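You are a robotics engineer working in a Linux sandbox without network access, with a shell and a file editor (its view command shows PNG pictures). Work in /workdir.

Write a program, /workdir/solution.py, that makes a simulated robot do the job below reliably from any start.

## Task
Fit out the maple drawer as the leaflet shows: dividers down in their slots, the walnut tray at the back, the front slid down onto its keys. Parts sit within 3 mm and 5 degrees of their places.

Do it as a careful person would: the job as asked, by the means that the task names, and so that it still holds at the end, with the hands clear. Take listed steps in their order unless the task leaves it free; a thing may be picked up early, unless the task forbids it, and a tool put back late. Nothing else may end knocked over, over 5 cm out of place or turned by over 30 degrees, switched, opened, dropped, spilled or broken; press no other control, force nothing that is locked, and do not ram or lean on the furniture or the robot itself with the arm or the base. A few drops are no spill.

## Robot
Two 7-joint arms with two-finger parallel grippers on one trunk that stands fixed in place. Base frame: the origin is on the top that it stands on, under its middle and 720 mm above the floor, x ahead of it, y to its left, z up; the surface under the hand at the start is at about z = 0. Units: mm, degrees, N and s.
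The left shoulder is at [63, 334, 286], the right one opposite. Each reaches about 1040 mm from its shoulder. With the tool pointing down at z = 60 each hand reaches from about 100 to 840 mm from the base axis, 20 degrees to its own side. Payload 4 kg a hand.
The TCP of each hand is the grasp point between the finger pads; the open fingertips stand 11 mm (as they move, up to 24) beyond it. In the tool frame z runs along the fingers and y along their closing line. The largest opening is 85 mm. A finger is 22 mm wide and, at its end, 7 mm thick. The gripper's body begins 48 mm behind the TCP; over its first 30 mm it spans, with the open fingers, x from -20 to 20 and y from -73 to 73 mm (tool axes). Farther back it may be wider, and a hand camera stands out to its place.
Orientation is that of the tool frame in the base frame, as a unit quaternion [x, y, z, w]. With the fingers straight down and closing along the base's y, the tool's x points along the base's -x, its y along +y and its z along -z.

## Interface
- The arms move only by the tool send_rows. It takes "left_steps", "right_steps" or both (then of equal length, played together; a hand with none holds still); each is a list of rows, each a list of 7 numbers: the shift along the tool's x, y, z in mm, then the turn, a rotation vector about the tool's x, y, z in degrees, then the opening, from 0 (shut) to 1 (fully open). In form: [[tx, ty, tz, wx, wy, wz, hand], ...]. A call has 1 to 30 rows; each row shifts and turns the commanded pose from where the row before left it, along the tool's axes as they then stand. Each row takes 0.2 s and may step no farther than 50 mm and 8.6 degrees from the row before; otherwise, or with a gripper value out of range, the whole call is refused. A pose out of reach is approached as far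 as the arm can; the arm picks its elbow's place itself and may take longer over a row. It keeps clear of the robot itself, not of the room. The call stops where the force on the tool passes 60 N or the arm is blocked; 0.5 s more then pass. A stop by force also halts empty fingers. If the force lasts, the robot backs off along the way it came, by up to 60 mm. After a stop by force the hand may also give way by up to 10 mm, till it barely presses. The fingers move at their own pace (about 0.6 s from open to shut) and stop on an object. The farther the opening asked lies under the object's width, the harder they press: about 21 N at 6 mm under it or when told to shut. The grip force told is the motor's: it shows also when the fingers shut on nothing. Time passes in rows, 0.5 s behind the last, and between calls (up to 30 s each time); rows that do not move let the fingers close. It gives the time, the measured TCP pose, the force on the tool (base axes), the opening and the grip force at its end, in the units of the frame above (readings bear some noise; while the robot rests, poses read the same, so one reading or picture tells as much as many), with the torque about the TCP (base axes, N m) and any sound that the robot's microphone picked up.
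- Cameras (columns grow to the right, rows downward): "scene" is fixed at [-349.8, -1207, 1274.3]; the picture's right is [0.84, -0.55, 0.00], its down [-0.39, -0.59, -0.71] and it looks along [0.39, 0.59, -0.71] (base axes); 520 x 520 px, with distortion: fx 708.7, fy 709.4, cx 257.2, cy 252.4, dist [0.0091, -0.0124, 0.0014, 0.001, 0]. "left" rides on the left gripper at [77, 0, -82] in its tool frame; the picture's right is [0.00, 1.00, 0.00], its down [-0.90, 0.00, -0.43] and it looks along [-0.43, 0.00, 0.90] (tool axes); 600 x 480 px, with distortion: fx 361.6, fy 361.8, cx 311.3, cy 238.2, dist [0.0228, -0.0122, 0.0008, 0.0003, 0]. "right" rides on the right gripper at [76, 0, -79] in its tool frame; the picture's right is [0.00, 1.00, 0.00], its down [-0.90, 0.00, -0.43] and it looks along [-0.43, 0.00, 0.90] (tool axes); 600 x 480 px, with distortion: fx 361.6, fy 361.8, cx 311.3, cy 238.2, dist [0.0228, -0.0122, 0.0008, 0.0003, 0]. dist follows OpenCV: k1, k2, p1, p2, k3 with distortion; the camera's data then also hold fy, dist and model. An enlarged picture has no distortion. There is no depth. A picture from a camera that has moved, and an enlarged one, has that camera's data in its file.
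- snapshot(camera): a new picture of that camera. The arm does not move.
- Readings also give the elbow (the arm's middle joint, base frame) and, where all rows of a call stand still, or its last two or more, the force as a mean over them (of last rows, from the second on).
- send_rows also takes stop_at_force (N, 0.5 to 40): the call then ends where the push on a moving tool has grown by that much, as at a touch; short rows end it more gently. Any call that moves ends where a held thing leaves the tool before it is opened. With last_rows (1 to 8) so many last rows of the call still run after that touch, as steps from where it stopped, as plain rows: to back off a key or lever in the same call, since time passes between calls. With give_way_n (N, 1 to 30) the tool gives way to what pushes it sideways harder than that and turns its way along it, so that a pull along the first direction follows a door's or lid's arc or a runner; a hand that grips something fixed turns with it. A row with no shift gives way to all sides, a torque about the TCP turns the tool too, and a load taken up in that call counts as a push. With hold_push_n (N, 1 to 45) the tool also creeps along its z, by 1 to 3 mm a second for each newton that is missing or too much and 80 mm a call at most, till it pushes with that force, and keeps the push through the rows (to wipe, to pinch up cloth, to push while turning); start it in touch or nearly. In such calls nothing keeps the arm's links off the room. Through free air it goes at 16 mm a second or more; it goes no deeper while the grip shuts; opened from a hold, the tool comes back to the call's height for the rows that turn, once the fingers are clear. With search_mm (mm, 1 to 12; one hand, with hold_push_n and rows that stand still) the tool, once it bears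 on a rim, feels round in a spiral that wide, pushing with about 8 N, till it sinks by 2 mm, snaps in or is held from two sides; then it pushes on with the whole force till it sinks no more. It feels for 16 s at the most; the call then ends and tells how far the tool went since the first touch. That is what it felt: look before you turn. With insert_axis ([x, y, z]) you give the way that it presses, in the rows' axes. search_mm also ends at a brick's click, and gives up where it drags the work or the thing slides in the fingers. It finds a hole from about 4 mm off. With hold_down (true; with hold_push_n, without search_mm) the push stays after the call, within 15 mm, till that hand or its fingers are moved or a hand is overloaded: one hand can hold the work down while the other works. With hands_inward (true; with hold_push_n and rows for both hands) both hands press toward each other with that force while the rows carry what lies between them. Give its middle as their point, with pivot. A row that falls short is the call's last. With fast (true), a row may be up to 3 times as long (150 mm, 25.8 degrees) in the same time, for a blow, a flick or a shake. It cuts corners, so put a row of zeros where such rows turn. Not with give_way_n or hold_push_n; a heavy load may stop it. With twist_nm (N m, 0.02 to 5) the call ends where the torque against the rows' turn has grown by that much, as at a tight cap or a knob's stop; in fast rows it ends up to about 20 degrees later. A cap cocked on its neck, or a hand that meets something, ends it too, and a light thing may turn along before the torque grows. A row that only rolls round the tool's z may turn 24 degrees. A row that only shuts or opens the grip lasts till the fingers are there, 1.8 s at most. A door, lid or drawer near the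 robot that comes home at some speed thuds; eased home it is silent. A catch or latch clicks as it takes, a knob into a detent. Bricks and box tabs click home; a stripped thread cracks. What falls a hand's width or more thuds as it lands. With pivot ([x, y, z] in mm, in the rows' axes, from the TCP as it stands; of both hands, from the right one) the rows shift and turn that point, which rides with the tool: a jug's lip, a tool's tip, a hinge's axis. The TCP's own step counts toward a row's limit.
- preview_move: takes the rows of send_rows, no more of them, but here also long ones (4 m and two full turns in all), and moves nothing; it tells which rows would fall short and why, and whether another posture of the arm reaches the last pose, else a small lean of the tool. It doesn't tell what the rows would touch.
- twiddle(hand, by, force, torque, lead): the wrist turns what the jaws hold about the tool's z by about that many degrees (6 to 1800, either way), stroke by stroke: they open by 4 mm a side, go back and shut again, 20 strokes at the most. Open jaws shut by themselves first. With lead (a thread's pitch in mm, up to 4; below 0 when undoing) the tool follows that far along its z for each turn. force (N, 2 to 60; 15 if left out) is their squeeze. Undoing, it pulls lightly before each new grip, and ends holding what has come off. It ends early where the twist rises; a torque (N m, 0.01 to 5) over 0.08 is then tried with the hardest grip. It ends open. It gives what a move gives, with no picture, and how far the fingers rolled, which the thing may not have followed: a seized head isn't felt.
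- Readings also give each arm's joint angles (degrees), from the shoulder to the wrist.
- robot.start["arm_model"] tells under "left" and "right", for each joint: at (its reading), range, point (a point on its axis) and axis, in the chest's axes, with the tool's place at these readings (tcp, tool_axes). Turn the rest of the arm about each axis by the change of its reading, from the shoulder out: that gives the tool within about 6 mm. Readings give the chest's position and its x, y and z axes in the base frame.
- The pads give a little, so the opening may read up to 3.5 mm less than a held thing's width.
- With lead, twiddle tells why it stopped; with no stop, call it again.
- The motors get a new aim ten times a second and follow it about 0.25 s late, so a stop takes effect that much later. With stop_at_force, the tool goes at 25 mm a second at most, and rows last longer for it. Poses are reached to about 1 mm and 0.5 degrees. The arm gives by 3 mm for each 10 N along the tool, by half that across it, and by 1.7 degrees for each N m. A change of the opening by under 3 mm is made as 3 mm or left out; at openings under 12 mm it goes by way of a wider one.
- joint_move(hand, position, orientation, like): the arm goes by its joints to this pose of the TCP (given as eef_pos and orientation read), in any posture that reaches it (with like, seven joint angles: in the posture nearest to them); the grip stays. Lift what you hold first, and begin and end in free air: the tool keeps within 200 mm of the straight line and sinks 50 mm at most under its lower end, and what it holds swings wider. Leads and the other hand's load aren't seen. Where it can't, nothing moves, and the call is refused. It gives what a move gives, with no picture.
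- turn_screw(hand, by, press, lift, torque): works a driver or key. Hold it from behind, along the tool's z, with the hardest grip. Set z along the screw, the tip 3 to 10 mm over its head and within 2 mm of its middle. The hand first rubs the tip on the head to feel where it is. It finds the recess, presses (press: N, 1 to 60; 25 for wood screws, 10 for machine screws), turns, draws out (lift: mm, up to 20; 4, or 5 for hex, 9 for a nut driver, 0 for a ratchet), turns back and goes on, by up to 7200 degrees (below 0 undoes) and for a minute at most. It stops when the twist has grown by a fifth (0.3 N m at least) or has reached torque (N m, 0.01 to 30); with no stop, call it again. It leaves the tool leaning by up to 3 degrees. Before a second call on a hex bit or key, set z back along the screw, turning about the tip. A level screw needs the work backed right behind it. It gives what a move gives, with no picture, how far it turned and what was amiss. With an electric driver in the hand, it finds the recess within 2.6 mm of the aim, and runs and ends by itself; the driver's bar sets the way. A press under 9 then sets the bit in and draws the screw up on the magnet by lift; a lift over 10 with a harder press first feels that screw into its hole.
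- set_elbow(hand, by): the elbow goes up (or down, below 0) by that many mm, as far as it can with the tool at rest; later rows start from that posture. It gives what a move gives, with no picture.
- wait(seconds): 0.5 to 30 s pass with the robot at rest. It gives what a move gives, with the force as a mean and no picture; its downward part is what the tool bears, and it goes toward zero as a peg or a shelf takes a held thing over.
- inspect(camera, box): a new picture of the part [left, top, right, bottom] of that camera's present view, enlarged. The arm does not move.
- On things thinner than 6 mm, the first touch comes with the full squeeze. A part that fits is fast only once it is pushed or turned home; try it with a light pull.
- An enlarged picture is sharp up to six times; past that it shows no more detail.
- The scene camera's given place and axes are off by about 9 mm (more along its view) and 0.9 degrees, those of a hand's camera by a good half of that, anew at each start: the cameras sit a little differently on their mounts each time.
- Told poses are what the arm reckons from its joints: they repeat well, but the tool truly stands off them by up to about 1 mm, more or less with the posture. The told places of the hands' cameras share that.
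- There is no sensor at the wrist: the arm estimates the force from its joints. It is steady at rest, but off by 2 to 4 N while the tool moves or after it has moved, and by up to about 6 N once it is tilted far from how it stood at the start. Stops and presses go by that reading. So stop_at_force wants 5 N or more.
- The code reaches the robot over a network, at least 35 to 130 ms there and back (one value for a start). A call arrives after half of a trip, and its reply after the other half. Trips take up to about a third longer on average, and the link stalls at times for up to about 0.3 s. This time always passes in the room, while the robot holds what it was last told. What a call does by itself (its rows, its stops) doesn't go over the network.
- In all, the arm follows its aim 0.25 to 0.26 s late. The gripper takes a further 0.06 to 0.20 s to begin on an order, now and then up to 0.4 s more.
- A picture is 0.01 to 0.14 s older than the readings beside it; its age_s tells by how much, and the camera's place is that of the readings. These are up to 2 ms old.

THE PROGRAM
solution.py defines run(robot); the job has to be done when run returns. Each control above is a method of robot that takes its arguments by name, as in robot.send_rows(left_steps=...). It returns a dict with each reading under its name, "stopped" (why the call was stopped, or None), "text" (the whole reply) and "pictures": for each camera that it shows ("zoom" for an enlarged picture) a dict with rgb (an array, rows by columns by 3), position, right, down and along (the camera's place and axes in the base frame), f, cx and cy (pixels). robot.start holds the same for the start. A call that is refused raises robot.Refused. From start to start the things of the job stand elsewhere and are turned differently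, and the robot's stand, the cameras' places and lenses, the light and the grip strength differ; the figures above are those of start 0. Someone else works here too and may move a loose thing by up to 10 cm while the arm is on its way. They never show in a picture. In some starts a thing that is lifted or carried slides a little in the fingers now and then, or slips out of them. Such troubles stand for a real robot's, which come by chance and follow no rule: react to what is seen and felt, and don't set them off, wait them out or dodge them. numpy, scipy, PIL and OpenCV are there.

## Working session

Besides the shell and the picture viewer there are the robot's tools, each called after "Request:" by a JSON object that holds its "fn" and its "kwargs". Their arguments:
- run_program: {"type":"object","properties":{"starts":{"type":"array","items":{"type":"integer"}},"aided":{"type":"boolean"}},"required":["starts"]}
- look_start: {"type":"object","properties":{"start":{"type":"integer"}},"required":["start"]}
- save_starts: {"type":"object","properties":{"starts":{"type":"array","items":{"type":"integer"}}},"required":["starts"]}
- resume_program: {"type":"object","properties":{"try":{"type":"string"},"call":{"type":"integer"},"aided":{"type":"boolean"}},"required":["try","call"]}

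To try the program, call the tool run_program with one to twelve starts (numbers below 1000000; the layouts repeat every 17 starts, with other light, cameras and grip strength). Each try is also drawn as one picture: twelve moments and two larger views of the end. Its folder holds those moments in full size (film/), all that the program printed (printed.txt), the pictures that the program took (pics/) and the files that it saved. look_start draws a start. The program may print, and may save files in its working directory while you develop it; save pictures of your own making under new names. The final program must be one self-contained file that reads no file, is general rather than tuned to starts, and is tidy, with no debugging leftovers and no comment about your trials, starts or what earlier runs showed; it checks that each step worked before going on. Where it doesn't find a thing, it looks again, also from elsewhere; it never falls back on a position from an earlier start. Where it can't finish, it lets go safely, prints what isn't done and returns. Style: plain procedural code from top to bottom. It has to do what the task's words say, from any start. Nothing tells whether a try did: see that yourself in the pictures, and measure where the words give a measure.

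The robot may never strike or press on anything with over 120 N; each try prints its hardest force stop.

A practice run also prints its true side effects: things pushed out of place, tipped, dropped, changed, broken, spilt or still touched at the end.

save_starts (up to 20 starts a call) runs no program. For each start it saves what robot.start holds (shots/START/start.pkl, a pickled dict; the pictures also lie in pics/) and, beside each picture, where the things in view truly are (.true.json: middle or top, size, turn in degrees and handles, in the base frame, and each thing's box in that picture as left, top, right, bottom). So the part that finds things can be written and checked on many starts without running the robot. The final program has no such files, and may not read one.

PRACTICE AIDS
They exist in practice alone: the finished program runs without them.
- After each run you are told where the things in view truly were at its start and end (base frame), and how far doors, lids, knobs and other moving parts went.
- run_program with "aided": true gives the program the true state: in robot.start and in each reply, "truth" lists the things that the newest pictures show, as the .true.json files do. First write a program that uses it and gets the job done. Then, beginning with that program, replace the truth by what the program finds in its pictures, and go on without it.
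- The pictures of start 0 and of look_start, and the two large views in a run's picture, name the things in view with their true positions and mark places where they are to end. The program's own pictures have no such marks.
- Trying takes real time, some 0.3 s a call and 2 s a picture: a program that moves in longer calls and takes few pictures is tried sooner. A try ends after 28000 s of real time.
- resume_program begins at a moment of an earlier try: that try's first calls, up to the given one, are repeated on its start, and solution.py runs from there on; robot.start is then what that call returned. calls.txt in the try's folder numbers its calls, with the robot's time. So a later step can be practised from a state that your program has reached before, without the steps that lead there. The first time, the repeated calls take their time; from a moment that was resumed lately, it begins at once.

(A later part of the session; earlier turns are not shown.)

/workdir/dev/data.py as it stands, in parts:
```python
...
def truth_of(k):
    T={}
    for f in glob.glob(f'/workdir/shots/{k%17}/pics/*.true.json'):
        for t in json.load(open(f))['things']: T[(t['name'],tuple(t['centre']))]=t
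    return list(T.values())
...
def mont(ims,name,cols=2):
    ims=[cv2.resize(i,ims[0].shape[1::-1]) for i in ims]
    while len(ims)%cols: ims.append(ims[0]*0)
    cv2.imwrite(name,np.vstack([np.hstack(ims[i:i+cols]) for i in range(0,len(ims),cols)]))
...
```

Request:
{"fn": "run_program", "kwargs": {"starts": [9,20,22], "aided": true}}

```text
start 9: the program ran to its end; ended at 265 s after 138 calls; force stops 1, the hardest at 66 N; side effects: drawer cross1 is still touched; picture: runs/012_start9/film.png
truly, at the start (base frame, mm): maple drawer box middle [328.0, 47.0, 43.0], turned 0.0 degrees; long divider middle [355.0, 200.0, 26.0], turned 0.0 degrees; long divider middle [355.0, 290.0, 26.0], turned 0.0 degrees; cross divider middle [355.0, 245.0, 26.0], turned 0.0 degrees; cross divider middle [355.0, 335.0, 26.0], turned 0.0 degrees; side divider middle [240.0, -365.0, 26.0], turned -90.0 degrees; side divider middle [326.0, -365.0, 26.0], turned -90.0 degrees; middle divider middle [283.0, -365.0, 26.0], turned -90.0 degrees; walnut top tray middle [300.0, -193.0, 17.0], turned -7.0 degrees; walnut slat middle [369.0, -365.0, 20.0], turned -90.0 degrees; walnut slat middle [412.0, -365.0, 20.0], turned -90.0 degrees; walnut slat middle [455.0, -365.0, 20.0], turned -90.0 degrees; sage drawer front middle [355.0, 413.0, 59.0], turned 180.0 degrees; drawer leaflet middle [657.0, 121.0, 133.0], turned -89.0 degrees
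truly, at the end (base frame, mm): maple drawer box middle [321.0, -19.0, 43.0], turned -5.0 degrees; long divider middle [276.0, -11.0, 29.0], turned 85.0 degrees; long divider middle [384.0, -20.0, 61.0], turned 98.0 degrees; cross divider middle [324.0, 43.0, 81.0], turned -9.0 degrees; cross divider middle [328.0, 48.0, 117.0], turned 0.0 degrees; side divider middle [240.0, -365.0, 26.0], turned -90.0 degrees; side divider middle [326.0, -365.0, 26.0], turned -90.0 degrees; middle divider middle [283.0, -365.0, 26.0], turned -90.0 degrees; walnut top tray middle [300.0, -198.0, 17.0], turned -6.0 degrees; walnut slat middle [369.0, -365.0, 20.0], turned -90.0 degrees; walnut slat middle [412.0, -365.0, 20.0], turned -90.0 degrees; walnut slat middle [455.0, -365.0, 20.0], turned -90.0 degrees; sage drawer front middle [355.0, 413.0, 59.0], turned 180.0 degrees; drawer leaflet middle [657.0, 121.0, 133.0], turned -89.0 degrees
^^^^^^^^^^^^^^^^^^^^^^^^^^^^^
  File "solution.py", line 932, in call
    try: r = getattr(s._r, name)(**kw)
             ~~~~~~~~~~~~~~~~~~~^^^^^^
    return self._answer()
           ~~~~~~~~~~~~^^
Refused: row 1 steps farther than a row can; nothing moved

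start 20: the program ran to its end; ended at 593 s after 327 calls; force stops 1, the hardest at 81 N; side effects: none; picture: runs/012_start20/film.png
truly, at the start (base frame, mm): maple drawer box middle [396.0, -42.0, 43.0], turned -94.0 degrees; long divider middle [355.0, 150.0, 26.0], turned 0.0 degrees; long divider middle [355.0, 240.0, 26.0], turned 0.0 degrees; cross divider middle [355.0, 195.0, 26.0], turned 0.0 degrees; cross divider middle [355.0, 285.0, 26.0], turned 0.0 degrees; side divider middle [240.0, -415.0, 26.0], turned -90.0 degrees; side divider middle [326.0, -415.0, 26.0], turned -90.0 degrees; middle divider middle [283.0, -415.0, 26.0], turned -90.0 degrees; walnut top tray middle [374.0, -291.0, 17.0], turned -2.0 degrees; walnut slat middle [369.0, -415.0, 20.0], turned -90.0 degrees; walnut slat middle [412.0, -415.0, 20.0], turned -90.0 degrees; walnut slat middle [455.0, -415.0, 20.0], turned -90.0 degrees; sage drawer front middle [389.0, 447.0, 53.0], turned -165.0 degrees; drawer leaflet middle [661.0, -96.0, 133.0], turned -87.0 degrees
truly, at the end (base frame, mm): maple drawer box middle [419.0, -53.0, 43.0], turned -95.0 degrees; long divider middle [425.0, -8.0, 28.0], turned -5.0 degrees; long divider middle [418.0, -99.0, 28.0], turned -5.0 degrees; side divider middle [335.0, -140.0, 41.0], turned -117.0 degrees; side divider middle [362.0, 38.0, 68.0], turned 90.0 degrees; middle divider middle [330.0, -46.0, 48.0], turned -95.0 degrees; walnut top tray middle [461.0, -57.0, 65.0], turned -94.0 degrees; walnut slat middle [466.0, 9.0, 67.0], turned -4.0 degrees; walnut slat middle [461.0, -57.0, 67.0], turned 176.0 degrees; walnut slat middle [456.0, -122.0, 67.0], turned 176.0 degrees; sage drawer front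 middle [379.0, 448.0, 53.0], turned -165.0 degrees

start 22: the program ran to its end; ended at 331 s after 172 calls; force stops 0; side effects: drawer side0 is still touched; picture: runs/012_start22/film.png
truly, at the start (base frame, mm): maple drawer box middle [270.0, -52.0, 43.0], turned 180.0 degrees; long divider middle [355.0, 150.0, 26.0], turned 0.0 degrees; long divider middle [355.0, 240.0, 26.0], turned 0.0 degrees; cross divider middle [355.0, 195.0, 26.0], turned 0.0 degrees; cross divider middle [355.0, 285.0, 26.0], turned 0.0 degrees; side divider middle [240.0, -415.0, 26.0], turned -90.0 degrees; side divider middle [326.0, -415.0, 26.0], turned -90.0 degrees; middle divider middle [283.0, -415.0, 26.0], turned -90.0 degrees; walnut top tray middle [353.0, -285.0, 17.0], turned -2.0 degrees; walnut slat middle [369.0, -415.0, 20.0], turned -90.0 degrees; walnut slat middle [412.0, -415.0, 20.0], turned -90.0 degrees; walnut slat middle [455.0, -415.0, 20.0], turned -90.0 degrees; sage drawer front middle [355.0, 363.0, 59.0], turned 180.0 degrees; drawer leaflet middle [636.0, -103.0, 133.0], turned -94.0 degrees
truly, at the end (base frame, mm): maple drawer box middle [270.0, -53.0, 43.0], turned 180.0 degrees; long divider middle [316.0, -56.0, 28.0], turned -90.0 degrees; long divider middle [224.0, -56.0, 28.0], turned -90.0 degrees; cross divider middle [270.0, -120.0, 28.0], turned 0.0 degrees; cross divider middle [270.0, -68.0, 28.0], turned 0.0 degrees; side divider middle [229.0, -340.0, 145.0], turned -107.0 degrees; side divider middle [326.0, -415.0, 26.0], turned -90.0 degrees; walnut top tray middle [353.0, -285.0, 17.0], turned -2.0 degrees; walnut slat middle [369.0, -415.0, 20.0], turned -90.0 degrees; walnut slat middle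 [412.0, -415.0, 20.0], turned -90.0 degrees; walnut slat middle [455.0, -415.0, 20.0], turned -90.0 degrees; sage drawer front middle [355.0, 363.0, 59.0], turned 180.0 degrees
^^^^^^^^^^^^^^^^^^^^^^^^^^^^^
  File "solution.py", line 932, in call
    try: r = getattr(s._r, name)(**kw)
             ~~~~~~~~~~~~~~~~~~~^^^^^^
    return self._answer()
           ~~~~~~~~~~~~^^
Refused: row 1 steps farther than a row can; nothing moved
```

```bash
cd /workdir; for d in runs/012_*; do echo $d; grep -h "DROP\|LIES\|SLIP\|SOUND\|REFUS\|Error\|END" $d/log.txt | cut -c1-200; done
```

```text
runs/012_start20
[81] TRUESLIP [-0.7 -0.2 -7.6] tilt 2
[149] TRUESLIP [-0.3 -0.3  0.8] tilt 1
[173] TRUESLIP [-0.1 -0.5  1. ] tilt 1
[177] TRUESLIP [-0.8  0.4 -1. ] tilt 1
[180] TRUESLIP [-0.3  0.2  1.8] tilt 2
[207] TRUESLIP [ 0.7 -0.3 -1.1] tilt 4
[230] TRUESLIP [-0.2  0.2  0.3] tilt 1
[299] TRUESLIP [-1.8 -0.4  1.2] tilt 4
[318] DROPPED front [390.91 439.57 241.35]
[326] LIES [([379.0, 448.0, 53.0], -165.0, 0)]
[327] END 669 s real
runs/012_start22
[65] TRUESLIP [0.4 1.  0.4] tilt 1
[89] TRUESLIP [0.8 0.4 0.3] tilt 1
[123] TRUESLIP [1.2 0.6 0.3] tilt 1
[141] TRUESLIP [1.1 0.5 0.3] tilt 1
[172] REFUSED send_rows row 1 steps farther than a row can; nothing moved
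[172] END 348 s real
runs/012_start9
[50] TRUESLIP [-0.7 -0.1  0.8] tilt 1
[61] DROPPED long [283.51  29.66  72.81]
[69] LIES [([283.0, 30.0, 28.0], 90.0, 0), ([355.0, 290.0, 26.0], 0.0, 0)]
[84] TRUESLIP [ 2.6  0.5 -1.3] tilt 6
[131] TRUESLIP [-1.3 -0.1  0.7] tilt 1
[134] TRUESLIP [0.6 0.2 1.7] tilt 6
[138] REFUSED send_rows row 1 steps farther than a row can; nothing moved
[138] END 280 s real
```

```bash
cd /workdir; sed -n '/=====/,$p' runs/012_start9/log.txt | grep -v "held\|^ \|grip\|travel" | cut -c1-170 | head -42; echo; tail -32 runs/012_start22/log.txt | grep -v "^ " | cut -c1-260
```

```text
[43] ===== long
[45] pick long 0.7 [-0.33  0.08  0.1  -0.1   0.01 -0.02]
[48] closed 6.1 34.0 [-0.79  0.48 -0.13 -0.02  0.18  0.17] [0.3, -1.6, 1.3]
[50] TRUESLIP [-0.7 -0.1  0.8] tilt 1
[50] ZOOM ref 0.47 [-0.28 -0.07 -0.35  0.27  0.16 -0.06]
[55] TRUE [-0.2  0.2  0.4] tilt 0
[55] ZOOM carried 0.68 [-1.97  0.08 -2.42  0.04 -1.38 -0.16]
[55] parent 0.68 [ 0.34 -0.23 -0.03 -0.1  -0.05  0.06]
[58] TRUE [-0.2  0.3  1.2] tilt 0
[58] parent 0.67 [-0.08  0.2  -0.05 -0.06 -0.01 -0.02]
[58] off [-0.06  0.38 -0.01 -0.13 -0.34  0.06] lag [ 0.15 -0.45  0.05 -0.13  0.28 -0.09]
[60] PROBE 77 [] [ 0. -0. -0. -0. -0. -0.] [0.7, -0.1, 0.5] [0.03, -0.05, -0.03]
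[61] STOP stopped in row 19 (left hand): the force on the tool changed by as much as was asked; the commanded pose now lies on the row's line, as far along as the tool go
[61] HOME False [ 0.23 -0.74 14.36  0.1   0.05 -0.15] [-0.6, 0.3, 2.2]
[61] DROPPED long [283.51  29.66  72.81]
[69] LIES [([283.0, 30.0, 28.0], 90.0, 0), ([355.0, 290.0, 26.0], 0.0, 0)]
[69] ===== long
[71] pick long 0.72 [-0.09 -0.02  0.18  0.    0.01 -0.06]
[74] closed 6.1 34.1 [ 0.29  0.24 -0.73 -0.13  0.08 -0.07] [2.2, -2.9, 0.5]
[76] TRUE [-1.2 -0.9  0.9] tilt 0
[76] ZOOM ref 0.53 [ 0.36 -0.38  3.18  0.55 -0.4  -0.12]
[81] TRUE [-0.9  0.8  0.7] tilt 0
[81] ZOOM carried 0.66 [-0.8   0.01  2.57 -0.1   6.13 -0.06]
[81] parent 0.66 [ 0.57  0.1   0.04  0.09  0.06 -0.04]
[84] TRUESLIP [ 2.6  0.5 -1.3] tilt 6
[84] parent 0.62 [-0.22 -0.11  0.15  0.06 -0.04  0.01]
[84] off [ 0.06  0.37  0.34  0.25 -0.08  0.28] lag [-0.03 -0.62 -0.52  0.24  0.13 -0.25]
[86] PROBE 77 [] [ 0.04  0.19  0.16 -0.16  0.28 -0.21] [0.8, -0.4, 0.4] [0.15, -0.13, 0.01]
[87] STOP stopped in row 11 (left hand): the force on the tool changed by as much as was asked; the commanded pose now lies on the row's line, as far along as the tool go
[87] HOME False [ 1.12 -0.53 39.32 -0.09 -0.29 -0.04] [0.4, 0.0, 2.1]
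[93] SEATED 0.07 [-0.49 -1.81  4.36  0.2  -2.35  0.77]
[93] ===== cross
[95] pick cross 0.8 [-0.08  0.13 -0.02  0.05 -0.   -0.01]
[98] closed 6.1 33.8 [ 0.31  0.27  0.53 -0.14 -0.02  0.32] [0.5, -1.5, 1.4]
[100] TRUE [-0.9 -0.   0.9] tilt 0
[100] ZOOM ref 0.52 [ 0.03 -0.38  3.67  0.61 -0.2  -0.07]
[105] TRUE [-0.9 -0.6  0.5] tilt 0
[105] ZOOM carried 0.66 [-0.54 -0.07  0.49  0.09  0.31 -0.1 ]
[105] parent 0.45 [-0.22  0.06  0.03 -0.07  0.01  0.  ]
[108] TRUE [-0.3 -0.8  0.3] tilt 0
[108] parent 0.4 [ 0.04 -0.01  0.22  0.07 -0.01  0.  ]
[108] off [-0.42  0.64 -0.37 -0.19 -0.12  0.15] lag [-0.39 -0.58  0.06 -0.12  0.13 -0.15]

[170] TRUE [1.  0.7 0.2] tilt 0
[170] ZOOM carried 0.65 [-0.32 -0.22 -0.01 -0.   -2.5   0.11]
[170] held 0.64 [-0.12 -0.08  0.01 -0.    0.   -0.03] free [-0.06 -0.07  0.75  0.    0.08 -0.02]
[170] parent 0.0 [ 0.  0.  0.  0. -0.  0.]
[171] STOP None ['right hand out of reach, approached as far as the arm can: row 1 (row 1: joint 4 at its end (1 is at the shoulder); short by 32.0 mm and 7.0 degrees)']
[172] REFUSED send_rows row 1 steps farther than a row can; nothing moved
[172] Traceback (most recent call last):
Refused: row 1 steps farther than a row can; nothing moved

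[172] END 348 s real
```

```bash
cd /workdir; sed -n '/===== side/,$p' runs/012_start22/log.txt | grep "grip\|travel\|STOP\|elbow" | cut -c1-330; echo; sed -n '/===== middle/,/===== tray/p' runs/012_start20/log.txt | grep -v "free\|TRUE " | cut -c1-210;  sed -n '/===== front/,$p' runs/012_start20/log.txt | cut -c1-250 | head -14
```

```text
[159] grip side -12/-7 right lean 15 z 4 room 4 turn 161 -124
[160] travel right [ 239. -420.  159.] -90 True [74.8, -54.7, 74.5, 135.6, 40.3, 68.0, 63.9] 143
[161] elbow 169.77 [77.0, -13.4, 115.6, 135.5, 0.6, 48.3, 128.0] None [-0.82  1.54  0.65 -0.01  0.06 -0.31]
[168] STOP None ['right hand out of reach, approached as far as the arm can: row 6 (row 6: joint 4 at its end (1 is at the shoulder); short by 14.0 mm and 3.0 degrees)']
[168] travel right [171. -15. 168.] 180 False [86.4, 10.6, 134.2, 145.1, -25.3, 53.5, 139.5] -100
[171] STOP None ['right hand out of reach, approached as far as the arm can: row 1 (row 1: joint 4 at its end (1 is at the shoulder); short by 32.0 mm and 7.0 degrees)']

[142] ===== middle
[142] grip middle -14/-5 right lean 5 z 8 room 3 turn 132 48
[143] travel left [400. 570. 330.] 180 True [-24.1, 14.2, 14.9, 85.8, -3.7, 80.4, 39.1] -35
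[144] travel right [ 283. -417.  163.] -90 True [-36.1, 5.9, -10.0, 132.3, -4.5, 44.3, 119.6] 122
[145] pick middle 0.73 [ 0.44  0.34  0.07 -0.   -0.    0.06]
[148] closed 6.0 21.5 [-0.41  0.39 -0.35 -0.02  0.23  0.23] [-0.7, 1.6, 1.8]
[149] TRUESLIP [-0.3 -0.3  0.8] tilt 1
[149] ZOOM ref 0.56 [ 0.23  0.24  1.65  0.   -0.5   0.11]
[151] travel right [327. -47. 174.] -95 True [19.9, 20.5, -30.9, 112.3, 10.3, 45.8, 29.2] 44
[153] ZOOM carried 0.68 [-2.11  0.18  2.02 -0.   -0.9   0.06]
[153] parent 0.18 [1.07 2.27 0.71 0.03 0.01 0.1 ]
[156] parent 0.14 [ 0.79  0.26  1.49  0.02 -0.01  0.06]
[156] off [-0.68  0.5  -1.29 -0.29 -0.04 -0.05] lag [ 0.03  0.6  -0.16  0.26 -0.06  0.14]
[158] PROBE 40 [] [ 1.04  0.18  0.02  0.2  -0.02 -0.12] [-2.5, -0.3, 3.0] [0.12, -0.36, 0.13]
[160] PROBE 20 [] [0.66 0.61 2.62 0.13 0.06 0.21] [0.9, -0.7, 8.5] [0.06, 0.13, 0.33]
[161] STOP stopped in row 3 (right hand): the force on the tool changed by as much as was asked; the commanded pose now lies on the row's line, as far along as the tool got []
[161] HOME False [ 0.87  0.52 17.68  0.13  0.06  0.21] [0.9, 0.2, 2.0]
[167] SEATED 0.46 [ 0.03 -1.2   6.97 -0.3   1.8  -0.25]
[167] ===== side
[167] grip side -12/-7 right lean 15 z 4 room 4 turn 162 114
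[168] travel right [ 240. -421.  159.] -90 True [-48.9, 6.5, -5.3, 134.4, -13.2, 50.1, 142.8] 144
[169] pick side 0.76 [ 0.1  -0.    0.02 -0.06  0.    0.04]
[172] closed 6.0 22.5 [ 0.35  0.69  0.83 -0.03 -0.06  0.29] [0.1, 0.5, 3.4]
[173] TRUESLIP [-0.1 -0.5  1. ] tilt 1
[173] ZOOM ref 0.64 [-0.02  0.31  2.72 -0.   -3.36  0.17]
[175] travel right [ 351. -146.  168.] -95 True [-2.8, 14.2, -27.0, 124.1, -11.4, 36.6, 70.5] 82
[177] TRUESLIP [-0.8  0.4 -1. ] tilt 1
[177] ZOOM carried 0.63 [-0.19  0.07 -2.36 -0.   -2.27  0.01]
[177] parent 0.18 [-0.14  1.38 -1.55 -0.02 -0.03  0.07]
[180] TRUESLIP [-0.3  0.2  1.8] tilt 2
[180] parent 0.12 [ 0.33 -0.04 -0.94 -0.04  0.03 -0.15]
[180] off [-0.58  0.22  0.45  0.02  0.13  0.25] lag [ 0.15 -0.02  0.6   0.06  0.16 -0.1 ]
[182] PROBE 77 [] [-0.15  0.56  2.22  0.05 -0.43 -0.03] [-1.7, 2.8, 8.2] [-0.37, -0.09, -0.01]
[184] PROBE 40 [] [-0.55  0.78  8.56  0.09 -0.09  0.37] [-4.8, 2.9, 23.3] [-0.17, -0.19, -0.09]
[186] PROBE 20 [] [-0.11  2.16  8.57  0.22  0.08  0.19] [-3.8, -0.8, 23.5] [-0.04, -0.28, 0.05]
[187] STOP stopped in row 4 (right hand): the force on the tool changed by as much as was asked; the commanded pose now lies on the row's line, as far along as the tool got []
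[187] HOME False [ 0.08  1.15 19.32  0.07 -0.09  0.21] [-1.3, -1.5, 3.9]
[193] SEATED 0.15 [ 0.03  0.96  2.78  0.11  3.47 -0.22]
[193] ===== side
[193] grip side -20/-20 right lean 0 z 4 room 6 turn -73 35
[194] travel right [ 326. -415.  159.] 90 True [-12.6, 8.9, 6.4, 128.8, -1.5, 42.6, -70.1] -72
[195] pick side 0.74 [-0.31 -0.04  0.05 -0.1  -0.    0.07]
[198] closed 6.0 21.7 [-0.33 -0.32 -0.59 -0.04 -0.02  0.11] [0.0, -1.8, 2.4]
[199] ZOOM ref 0.61 [-0.02 -0.2   2.41  0.1   1.1   0.03]
[201] travel right [368.  43. 170.] -95 True [27.0, 37.1, -38.2, 89.7, 25.3, 62.2, 13.1] 35
[202] elbow 22.38 [38.8, 32.8, -18.0, 90.1, 11.7, 59.0, 24.4] None [ 0.5   2.23  1.11 -0.14 -0.27  0.27]
[204] ZOOM carried 0.59 [ 1.71 -0.12  2.01 -0.05  4.31  0.05]
[204] parent 0.29 [-0.12 -1.49  1.89  0.    0.02  0.08]
[207] TRUESLIP [ 0.7 -0.3 -1.1] tilt 4
[207] parent 0.29 [ 0.14  0.36  0.55  0.01 -0.05  0.19]
[207] off [ 0.32  0.25 -0.76  0.15 -0.01  0.04] lag [ 0.05 -0.18  0.3   0.16 -0.05 -0.2 ]
[209] PROBE 77 [] [-0.2   0.61  0.18 -0.08 -0.12 -0.01] [-1.6, 0.6, 4.0] [0.13, -0.14, 0.09]
[211] PROBE 40 [] [-0.79 -1.05 10.5  -0.3  -0.53 -0.18] [-4.9, -5.1, 22.5] [-0.11, -0.08, 0.01]
[212] STOP None []
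[213] PROBE 20 [] [ 0.09 -1.66 -0.43 -0.08  0.21 -0.26] [0.7, -1.0, 22.4] [-0.23, -0.01, 0.13]
[214] STOP stopped in row 4 (right hand): the force on the tool changed by as much as was asked; the commanded pose now lies on the row's line, as far along as the tool got []
[214] HOME False [-2.55 -1.17  2.81 -0.01  0.45 -0.33] [-0.7, 1.6, 3.1]
[220] SEATED 0.21 [-0.64 -1.96  1.68 -0.16 -4.41 -0.58]
[220] ===== tray
[308] ===== front
[308] grip front -14/-6 left lean 0 z 10 room 6 turn -4 147
[309] travel right [ 400. -570.  330.] 180 True [-18.2, 14.9, 23.0, 85.9, -5.8, 80.4, 41.7] 35
[310] travel left [391. 439. 226.] -165 True [-9.4, 10.4, 10.3, 111.0, -2.1, 58.7, 6.1] -4
[311] pick front 0.59 [-0.   -0.14 -0.23  0.01  0.    0.02]
[314] closed 22.4 23.3 [-0.09  0.3  -0.46 -0.03  0.06  0.07] [-0.8, 0.9, 0.3]
[316] TRUE [-0.1  0.3  0.3] tilt 0
[316] ZOOM ref 0.35 [ 0.    0.68 -1.41 -0.05  1.65  0.24]
[318] STOP stopped in row 4 (left hand): the held thing left the tool; the commanded pose is now the measured one []
[318] travel left [264. -41. 241.] -95 False [-9.6, 9.5, 10.4, 109.2, -2.0, 61.0, 6.2] 147
[318] DROPPED front [390.91 439.57 241.35]
[319] travel left [412. 447. 285.] -162 True [-9.4, 10.1, 11.0, 99.9, -2.2, 70.2, 2.8] 0
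[321] travel left [384. 461. 285.] -72 True [-3.3, 7.3, 21.5, 103.6, -3.0, 69.5, -82.3] 86
[323] travel left [398. 419. 285.] 108 True [-12.9, 7.5, 2.0, 102.9, 0.0, 69.5, 86.8] -86
```

```bash
cd /workdir; grep -h "SEATED\|=====" runs/012_start22/log.txt runs/012_start20/log.txt | cut -d' ' -f2- | paste - - | cut -c1-100; python3 - <<'E'
exec(open('dev/data.py').read())
for k in (0,4,9,14): print([ (t['name'],t['centre'],t['size']) for t in truth_of(k) if 'leaf' in t['name']])
ims=[cv2.imread(f'shots/{k}/pics/000_scene.png') for k in (1,3,8,13)]
mont(ims,'/tmp/m.jpg',4)
E
```

```text
===== long	SEATED 0.6 [ 0.06  0.33  0.23  0.15  0.08 -0.03]
===== long	SEATED 0.6 [ 0.94  0.01  0.13  0.14 -0.   -0.17]
===== cross	SEATED 0.67 [ 0.46  0.3  -0.12 -0.03  0.04  0.08]
===== cross	SEATED 0.68 [ 0.82 -0.02  0.82  0.06 -0.13 -0.18]
===== middle	SEATED 0.74 [ 0.6   0.32  0.16 -0.04 -0.19  0.21]
===== side	===== long
SEATED 0.07 [ 0.66 -1.27  0.11  0.33 -3.58  0.95]	===== long
SEATED 0.62 [-0.56  0.46 -0.41 -0.09  0.12 -0.03]	===== cross
SEATED 0.22 [ 1.16  0.26  7.38  0.24  3.45 -0.06]	===== cross
SEATED 0.11 [ 2.66  0.9  -4.08  0.44  4.22 -0.37]	===== middle
SEATED 0.46 [ 0.03 -1.2   6.97 -0.3   1.8  -0.25]	===== side
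SEATED 0.15 [ 0.03  0.96  2.78  0.11  3.47 -0.22]	===== side
SEATED 0.21 [-0.64 -1.96  1.68 -0.16 -4.41 -0.58]	===== tray
SEATED 0.59 [-0.5   0.93 -4.97 -0.22  0.02  0.3 ]	===== slat
SEATED 0.68 [-0.54  0.17  0.13 -0.55  0.27  0.37]	===== slat
SEATED 0.66 [ 0.17  0.13  0.26  0.48 -0.32  0.2 ]	===== slat
SEATED 0.71 [ 0.59 -0.11  0.33  0.31 -0.73  0.18]	===== front
[('drawer leaflet', [674.0, -150.0, 133.0], [420.0, 193.0, 265.0])]
[('drawer leaflet', [665.0, -7.0, 133.0], [420.0, 193.0, 265.0])]
[('drawer leaflet', [657.0, 121.0, 133.0], [420.0, 193.0, 265.0])]
[('drawer leaflet', [637.0, 33.0, 133.0], [420.0, 193.0, 265.0])]
```

View /tmp/m.jpg

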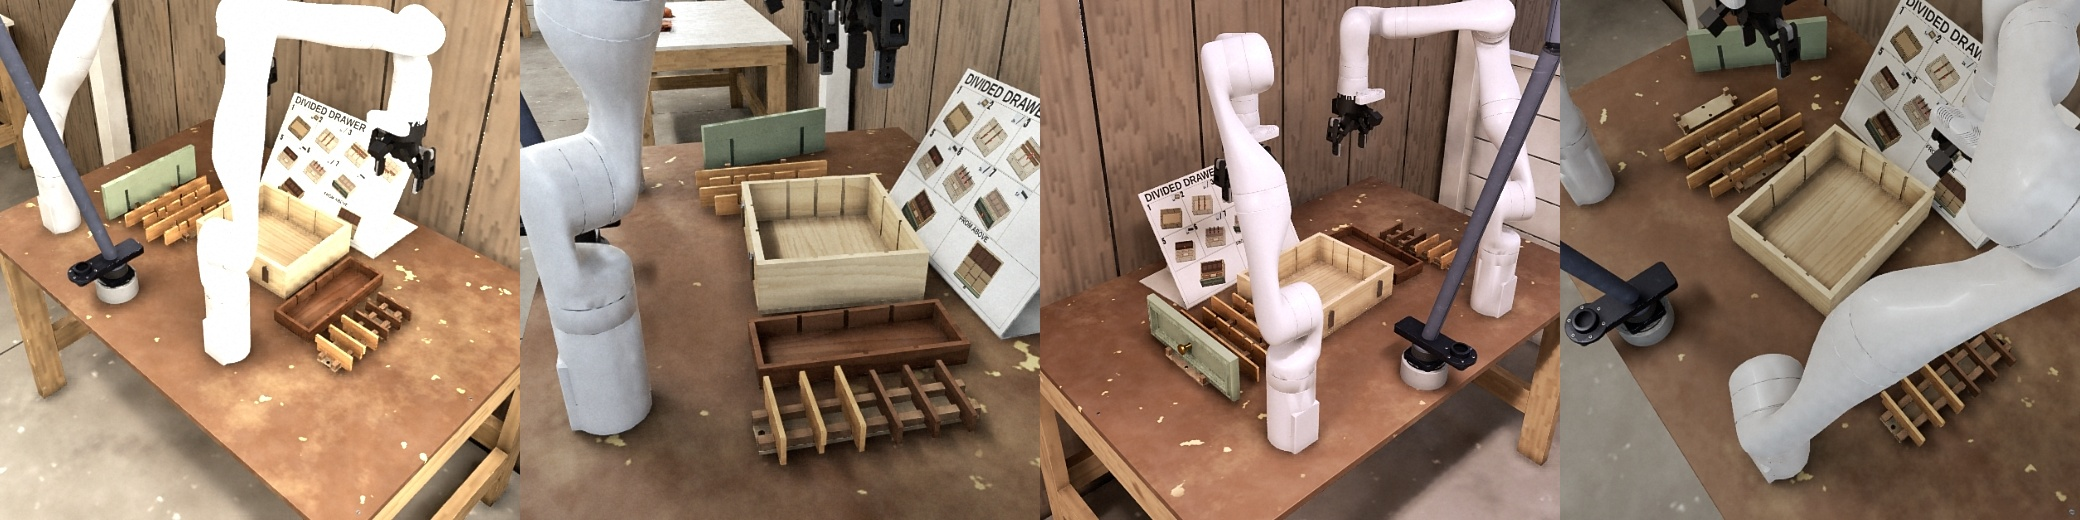

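```bash
cd /workdir; sed -n '/room: shift/,/===== middle/p' runs/012_start20/log.txt | grep -v "free\|TRUE \|travel\|grip\|ZOOM ref\|closed" | cut -c1-125 | head -50;  grep "parent\|=====" runs/012_start20/log.txt | tail -13 | cut -c1-80
```

```text
[34] room: shift 8
[38] dragged [-1.8, 4.4, 1.0] [-1.12 -2.64  0.03  0.34 -0.07  0.11]
[42] box off by [-2.54 -0.69  0.08  0.05  0.02 -0.17] 0.68
[42] ===== long
[44] pick long 0.72 [ 0.04 -0.2   0.05  0.01  0.    0.02]
[54] ZOOM carried 0.66 [ 0.2  -0.17  1.93  0.05  1.16 -0.09]
[54] parent 0.68 [-0.3   0.03 -0.12 -0.09 -0.07  0.03]
[57] parent 0.68 [-0.07 -0.   -0.13 -0.03 -0.07  0.03]
[57] off [-0.66  0.14  0.19  0.33 -0.13 -0.15] lag [-0.67 -0.2  -0.    0.27  0.1   0.12]
[59] PROBE 77 [] [ 0.13 -0.33  0.62 -0.22 -0.36  0.03] [-5.2, -0.1, 1.7] [0.06, -0.27, 0.03]
[60] STOP stopped in row 6 (left hand): the force on the tool changed by as much as was asked; the commanded pose now lies on
[60] HOME False [-0.18 -0.43 60.18 -0.23 -0.13  0.14] [-4.4, 0.8, 0.3]
[66] SEATED 0.07 [ 0.66 -1.27  0.11  0.33 -3.58  0.95]
[66] ===== long
[68] pick long 0.73 [ 0.03 -0.32  0.12  0.01  0.01  0.  ]
[78] ZOOM carried 0.66 [ 2.45 -0.18  2.8   0.03  2.44 -0.03]
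[78] parent 0.63 [ 0.07  0.61  0.1   0.04  0.08 -0.14]
[81] TRUESLIP [-0.7 -0.2 -7.6] tilt 2
[81] parent 0.65 [-0.01 -0.03  0.29  0.01  0.04  0.01]
[81] off [ 0.2   0.07 -0.75 -0.01  0.17  0.23] lag [ 0.17 -0.05  0.49  0.04 -0.16 -0.24]
[83] PROBE 77 [] [ 0.16  0.28 -0.5   0.16  0.08 -0.32] [0.3, -0.6, 0.3] [0.0, 0.03, 0.1]
[84] STOP stopped in row 19 (left hand): the force on the tool changed by as much as was asked; the commanded pose now lies o
[84] HOME False [-0.22  0.18  7.46  0.16  0.08 -0.32] [-0.4, 2.0, 0.2]
[90] SEATED 0.62 [-0.56  0.46 -0.41 -0.09  0.12 -0.03]
[90] ===== cross
[92] pick cross 0.8 [ 0.01 -0.42  0.02  0.02 -0.   -0.  ]
[102] ZOOM carried 0.68 [-0.   -0.17  0.85 -0.    0.43 -0.03]
[102] parent 0.53 [ 0.13 -0.75 -0.06  0.01 -0.01 -0.17]
[105] parent 0.55 [-0.04 -0.05 -0.13 -0.01  0.    0.01]
[105] off [-0.67  0.37  0.02 -0.14  0.19  0.19] lag [-0.7  -0.33  0.11 -0.14 -0.19 -0.19]
[107] PROBE 77 [] [ 0.09  0.14 -0.09 -0.24 -0.32 -0.32] [-2.6, 2.3, 2.5] [-0.05, -0.17, 0.17]
[108] STOP None []
[109] STOP stopped in row 2 (left hand): the force on the tool passed its limit at 81 N (the readings are from after the stop
[109] PROBE 20 [] [ 0. -0. -0.  0.  0. -0.] [-1.8, 3.0, -2.5] [-0.14, 0.2, -0.04]
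[110] STOP stopped in row 4 (left hand): the force on the tool changed by as much as was asked; the commanded pose now lies o
[110] HOME False [ 1.55 -0.18 45.78  0.37  0.51 -0.31] [-2.1, 2.1, -0.2]
[116] SEATED 0.22 [ 1.16  0.26  7.38  0.24  3.45 -0.06]
[116] ===== cross
[118] pick cross 0.82 [ 0.01 -0.17  0.03  0.01  0.   -0.07]
[128] ZOOM carried 0.69 [ 0.   -0.07  0.64 -0.    0.13 -0.06]
[128] parent 0.61 [ 0.02 -0.87 -0.26  0.03 -0.06 -0.22]
[131] parent 0.57 [ 0.03 -0.02  0.02  0.    0.01  0.01]
[131] off [-0.63  0.25 -0.23 -0.29  0.33 -0.01] lag [-0.57 -0.21  0.21 -0.29 -0.34 -0.04]
[133] PROBE 77 [] [ 1.03  0.01  0.79 -0.   -0.41 -0.34] [-2.4, 1.7, 2.3] [-0.24, -0.17, 0.17]
[134] STOP None []
[135] PROBE 20 [] [ 4.73  1.94 -4.52  0.51 -1.03 -0.34] [-3.8, 1.6, 18.9] [0.04, -0.14, 0.18]
[136] HOME True [ 5.1   2.06 -4.96  0.44 -1.12 -0.26] [-1.5, 1.3, 19.7]
[138] STOP None []
[142] SEATED 0.11 [ 2.66  0.9  -4.08  0.44  4.22 -0.37]
[142] ===== middle
[220] ===== tray
[230] parent 0.09 [-1.25  0.44  0.87 -0.01  0.    0.02]
[233] parent 0.06 [ 0.41 -0.03  0.55  0.   -0.02  0.11]
[242] ===== slat
[252] parent 0.43 [-1.09  0.75 -2.65  0.11 -0.01  0.48]
[255] parent 0.66 [ 1.35 -0.81 -1.46 -0.03 -0.   -0.29]
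[264] ===== slat
[274] parent 0.63 [-0.15  0.45 -0.54 -0.02 -0.01  0.23]
[277] parent 0.6 [ 0.04 -0.01  0.03  0.    0.03 -0.01]
[286] ===== slat
[296] parent 0.62 [ 0.78 -0.36 -0.1   0.02 -0.01  0.05]
[299] parent 0.62 [-0.    0.05  0.08 -0.01 -0.01  0.01]
[308] ===== front
```

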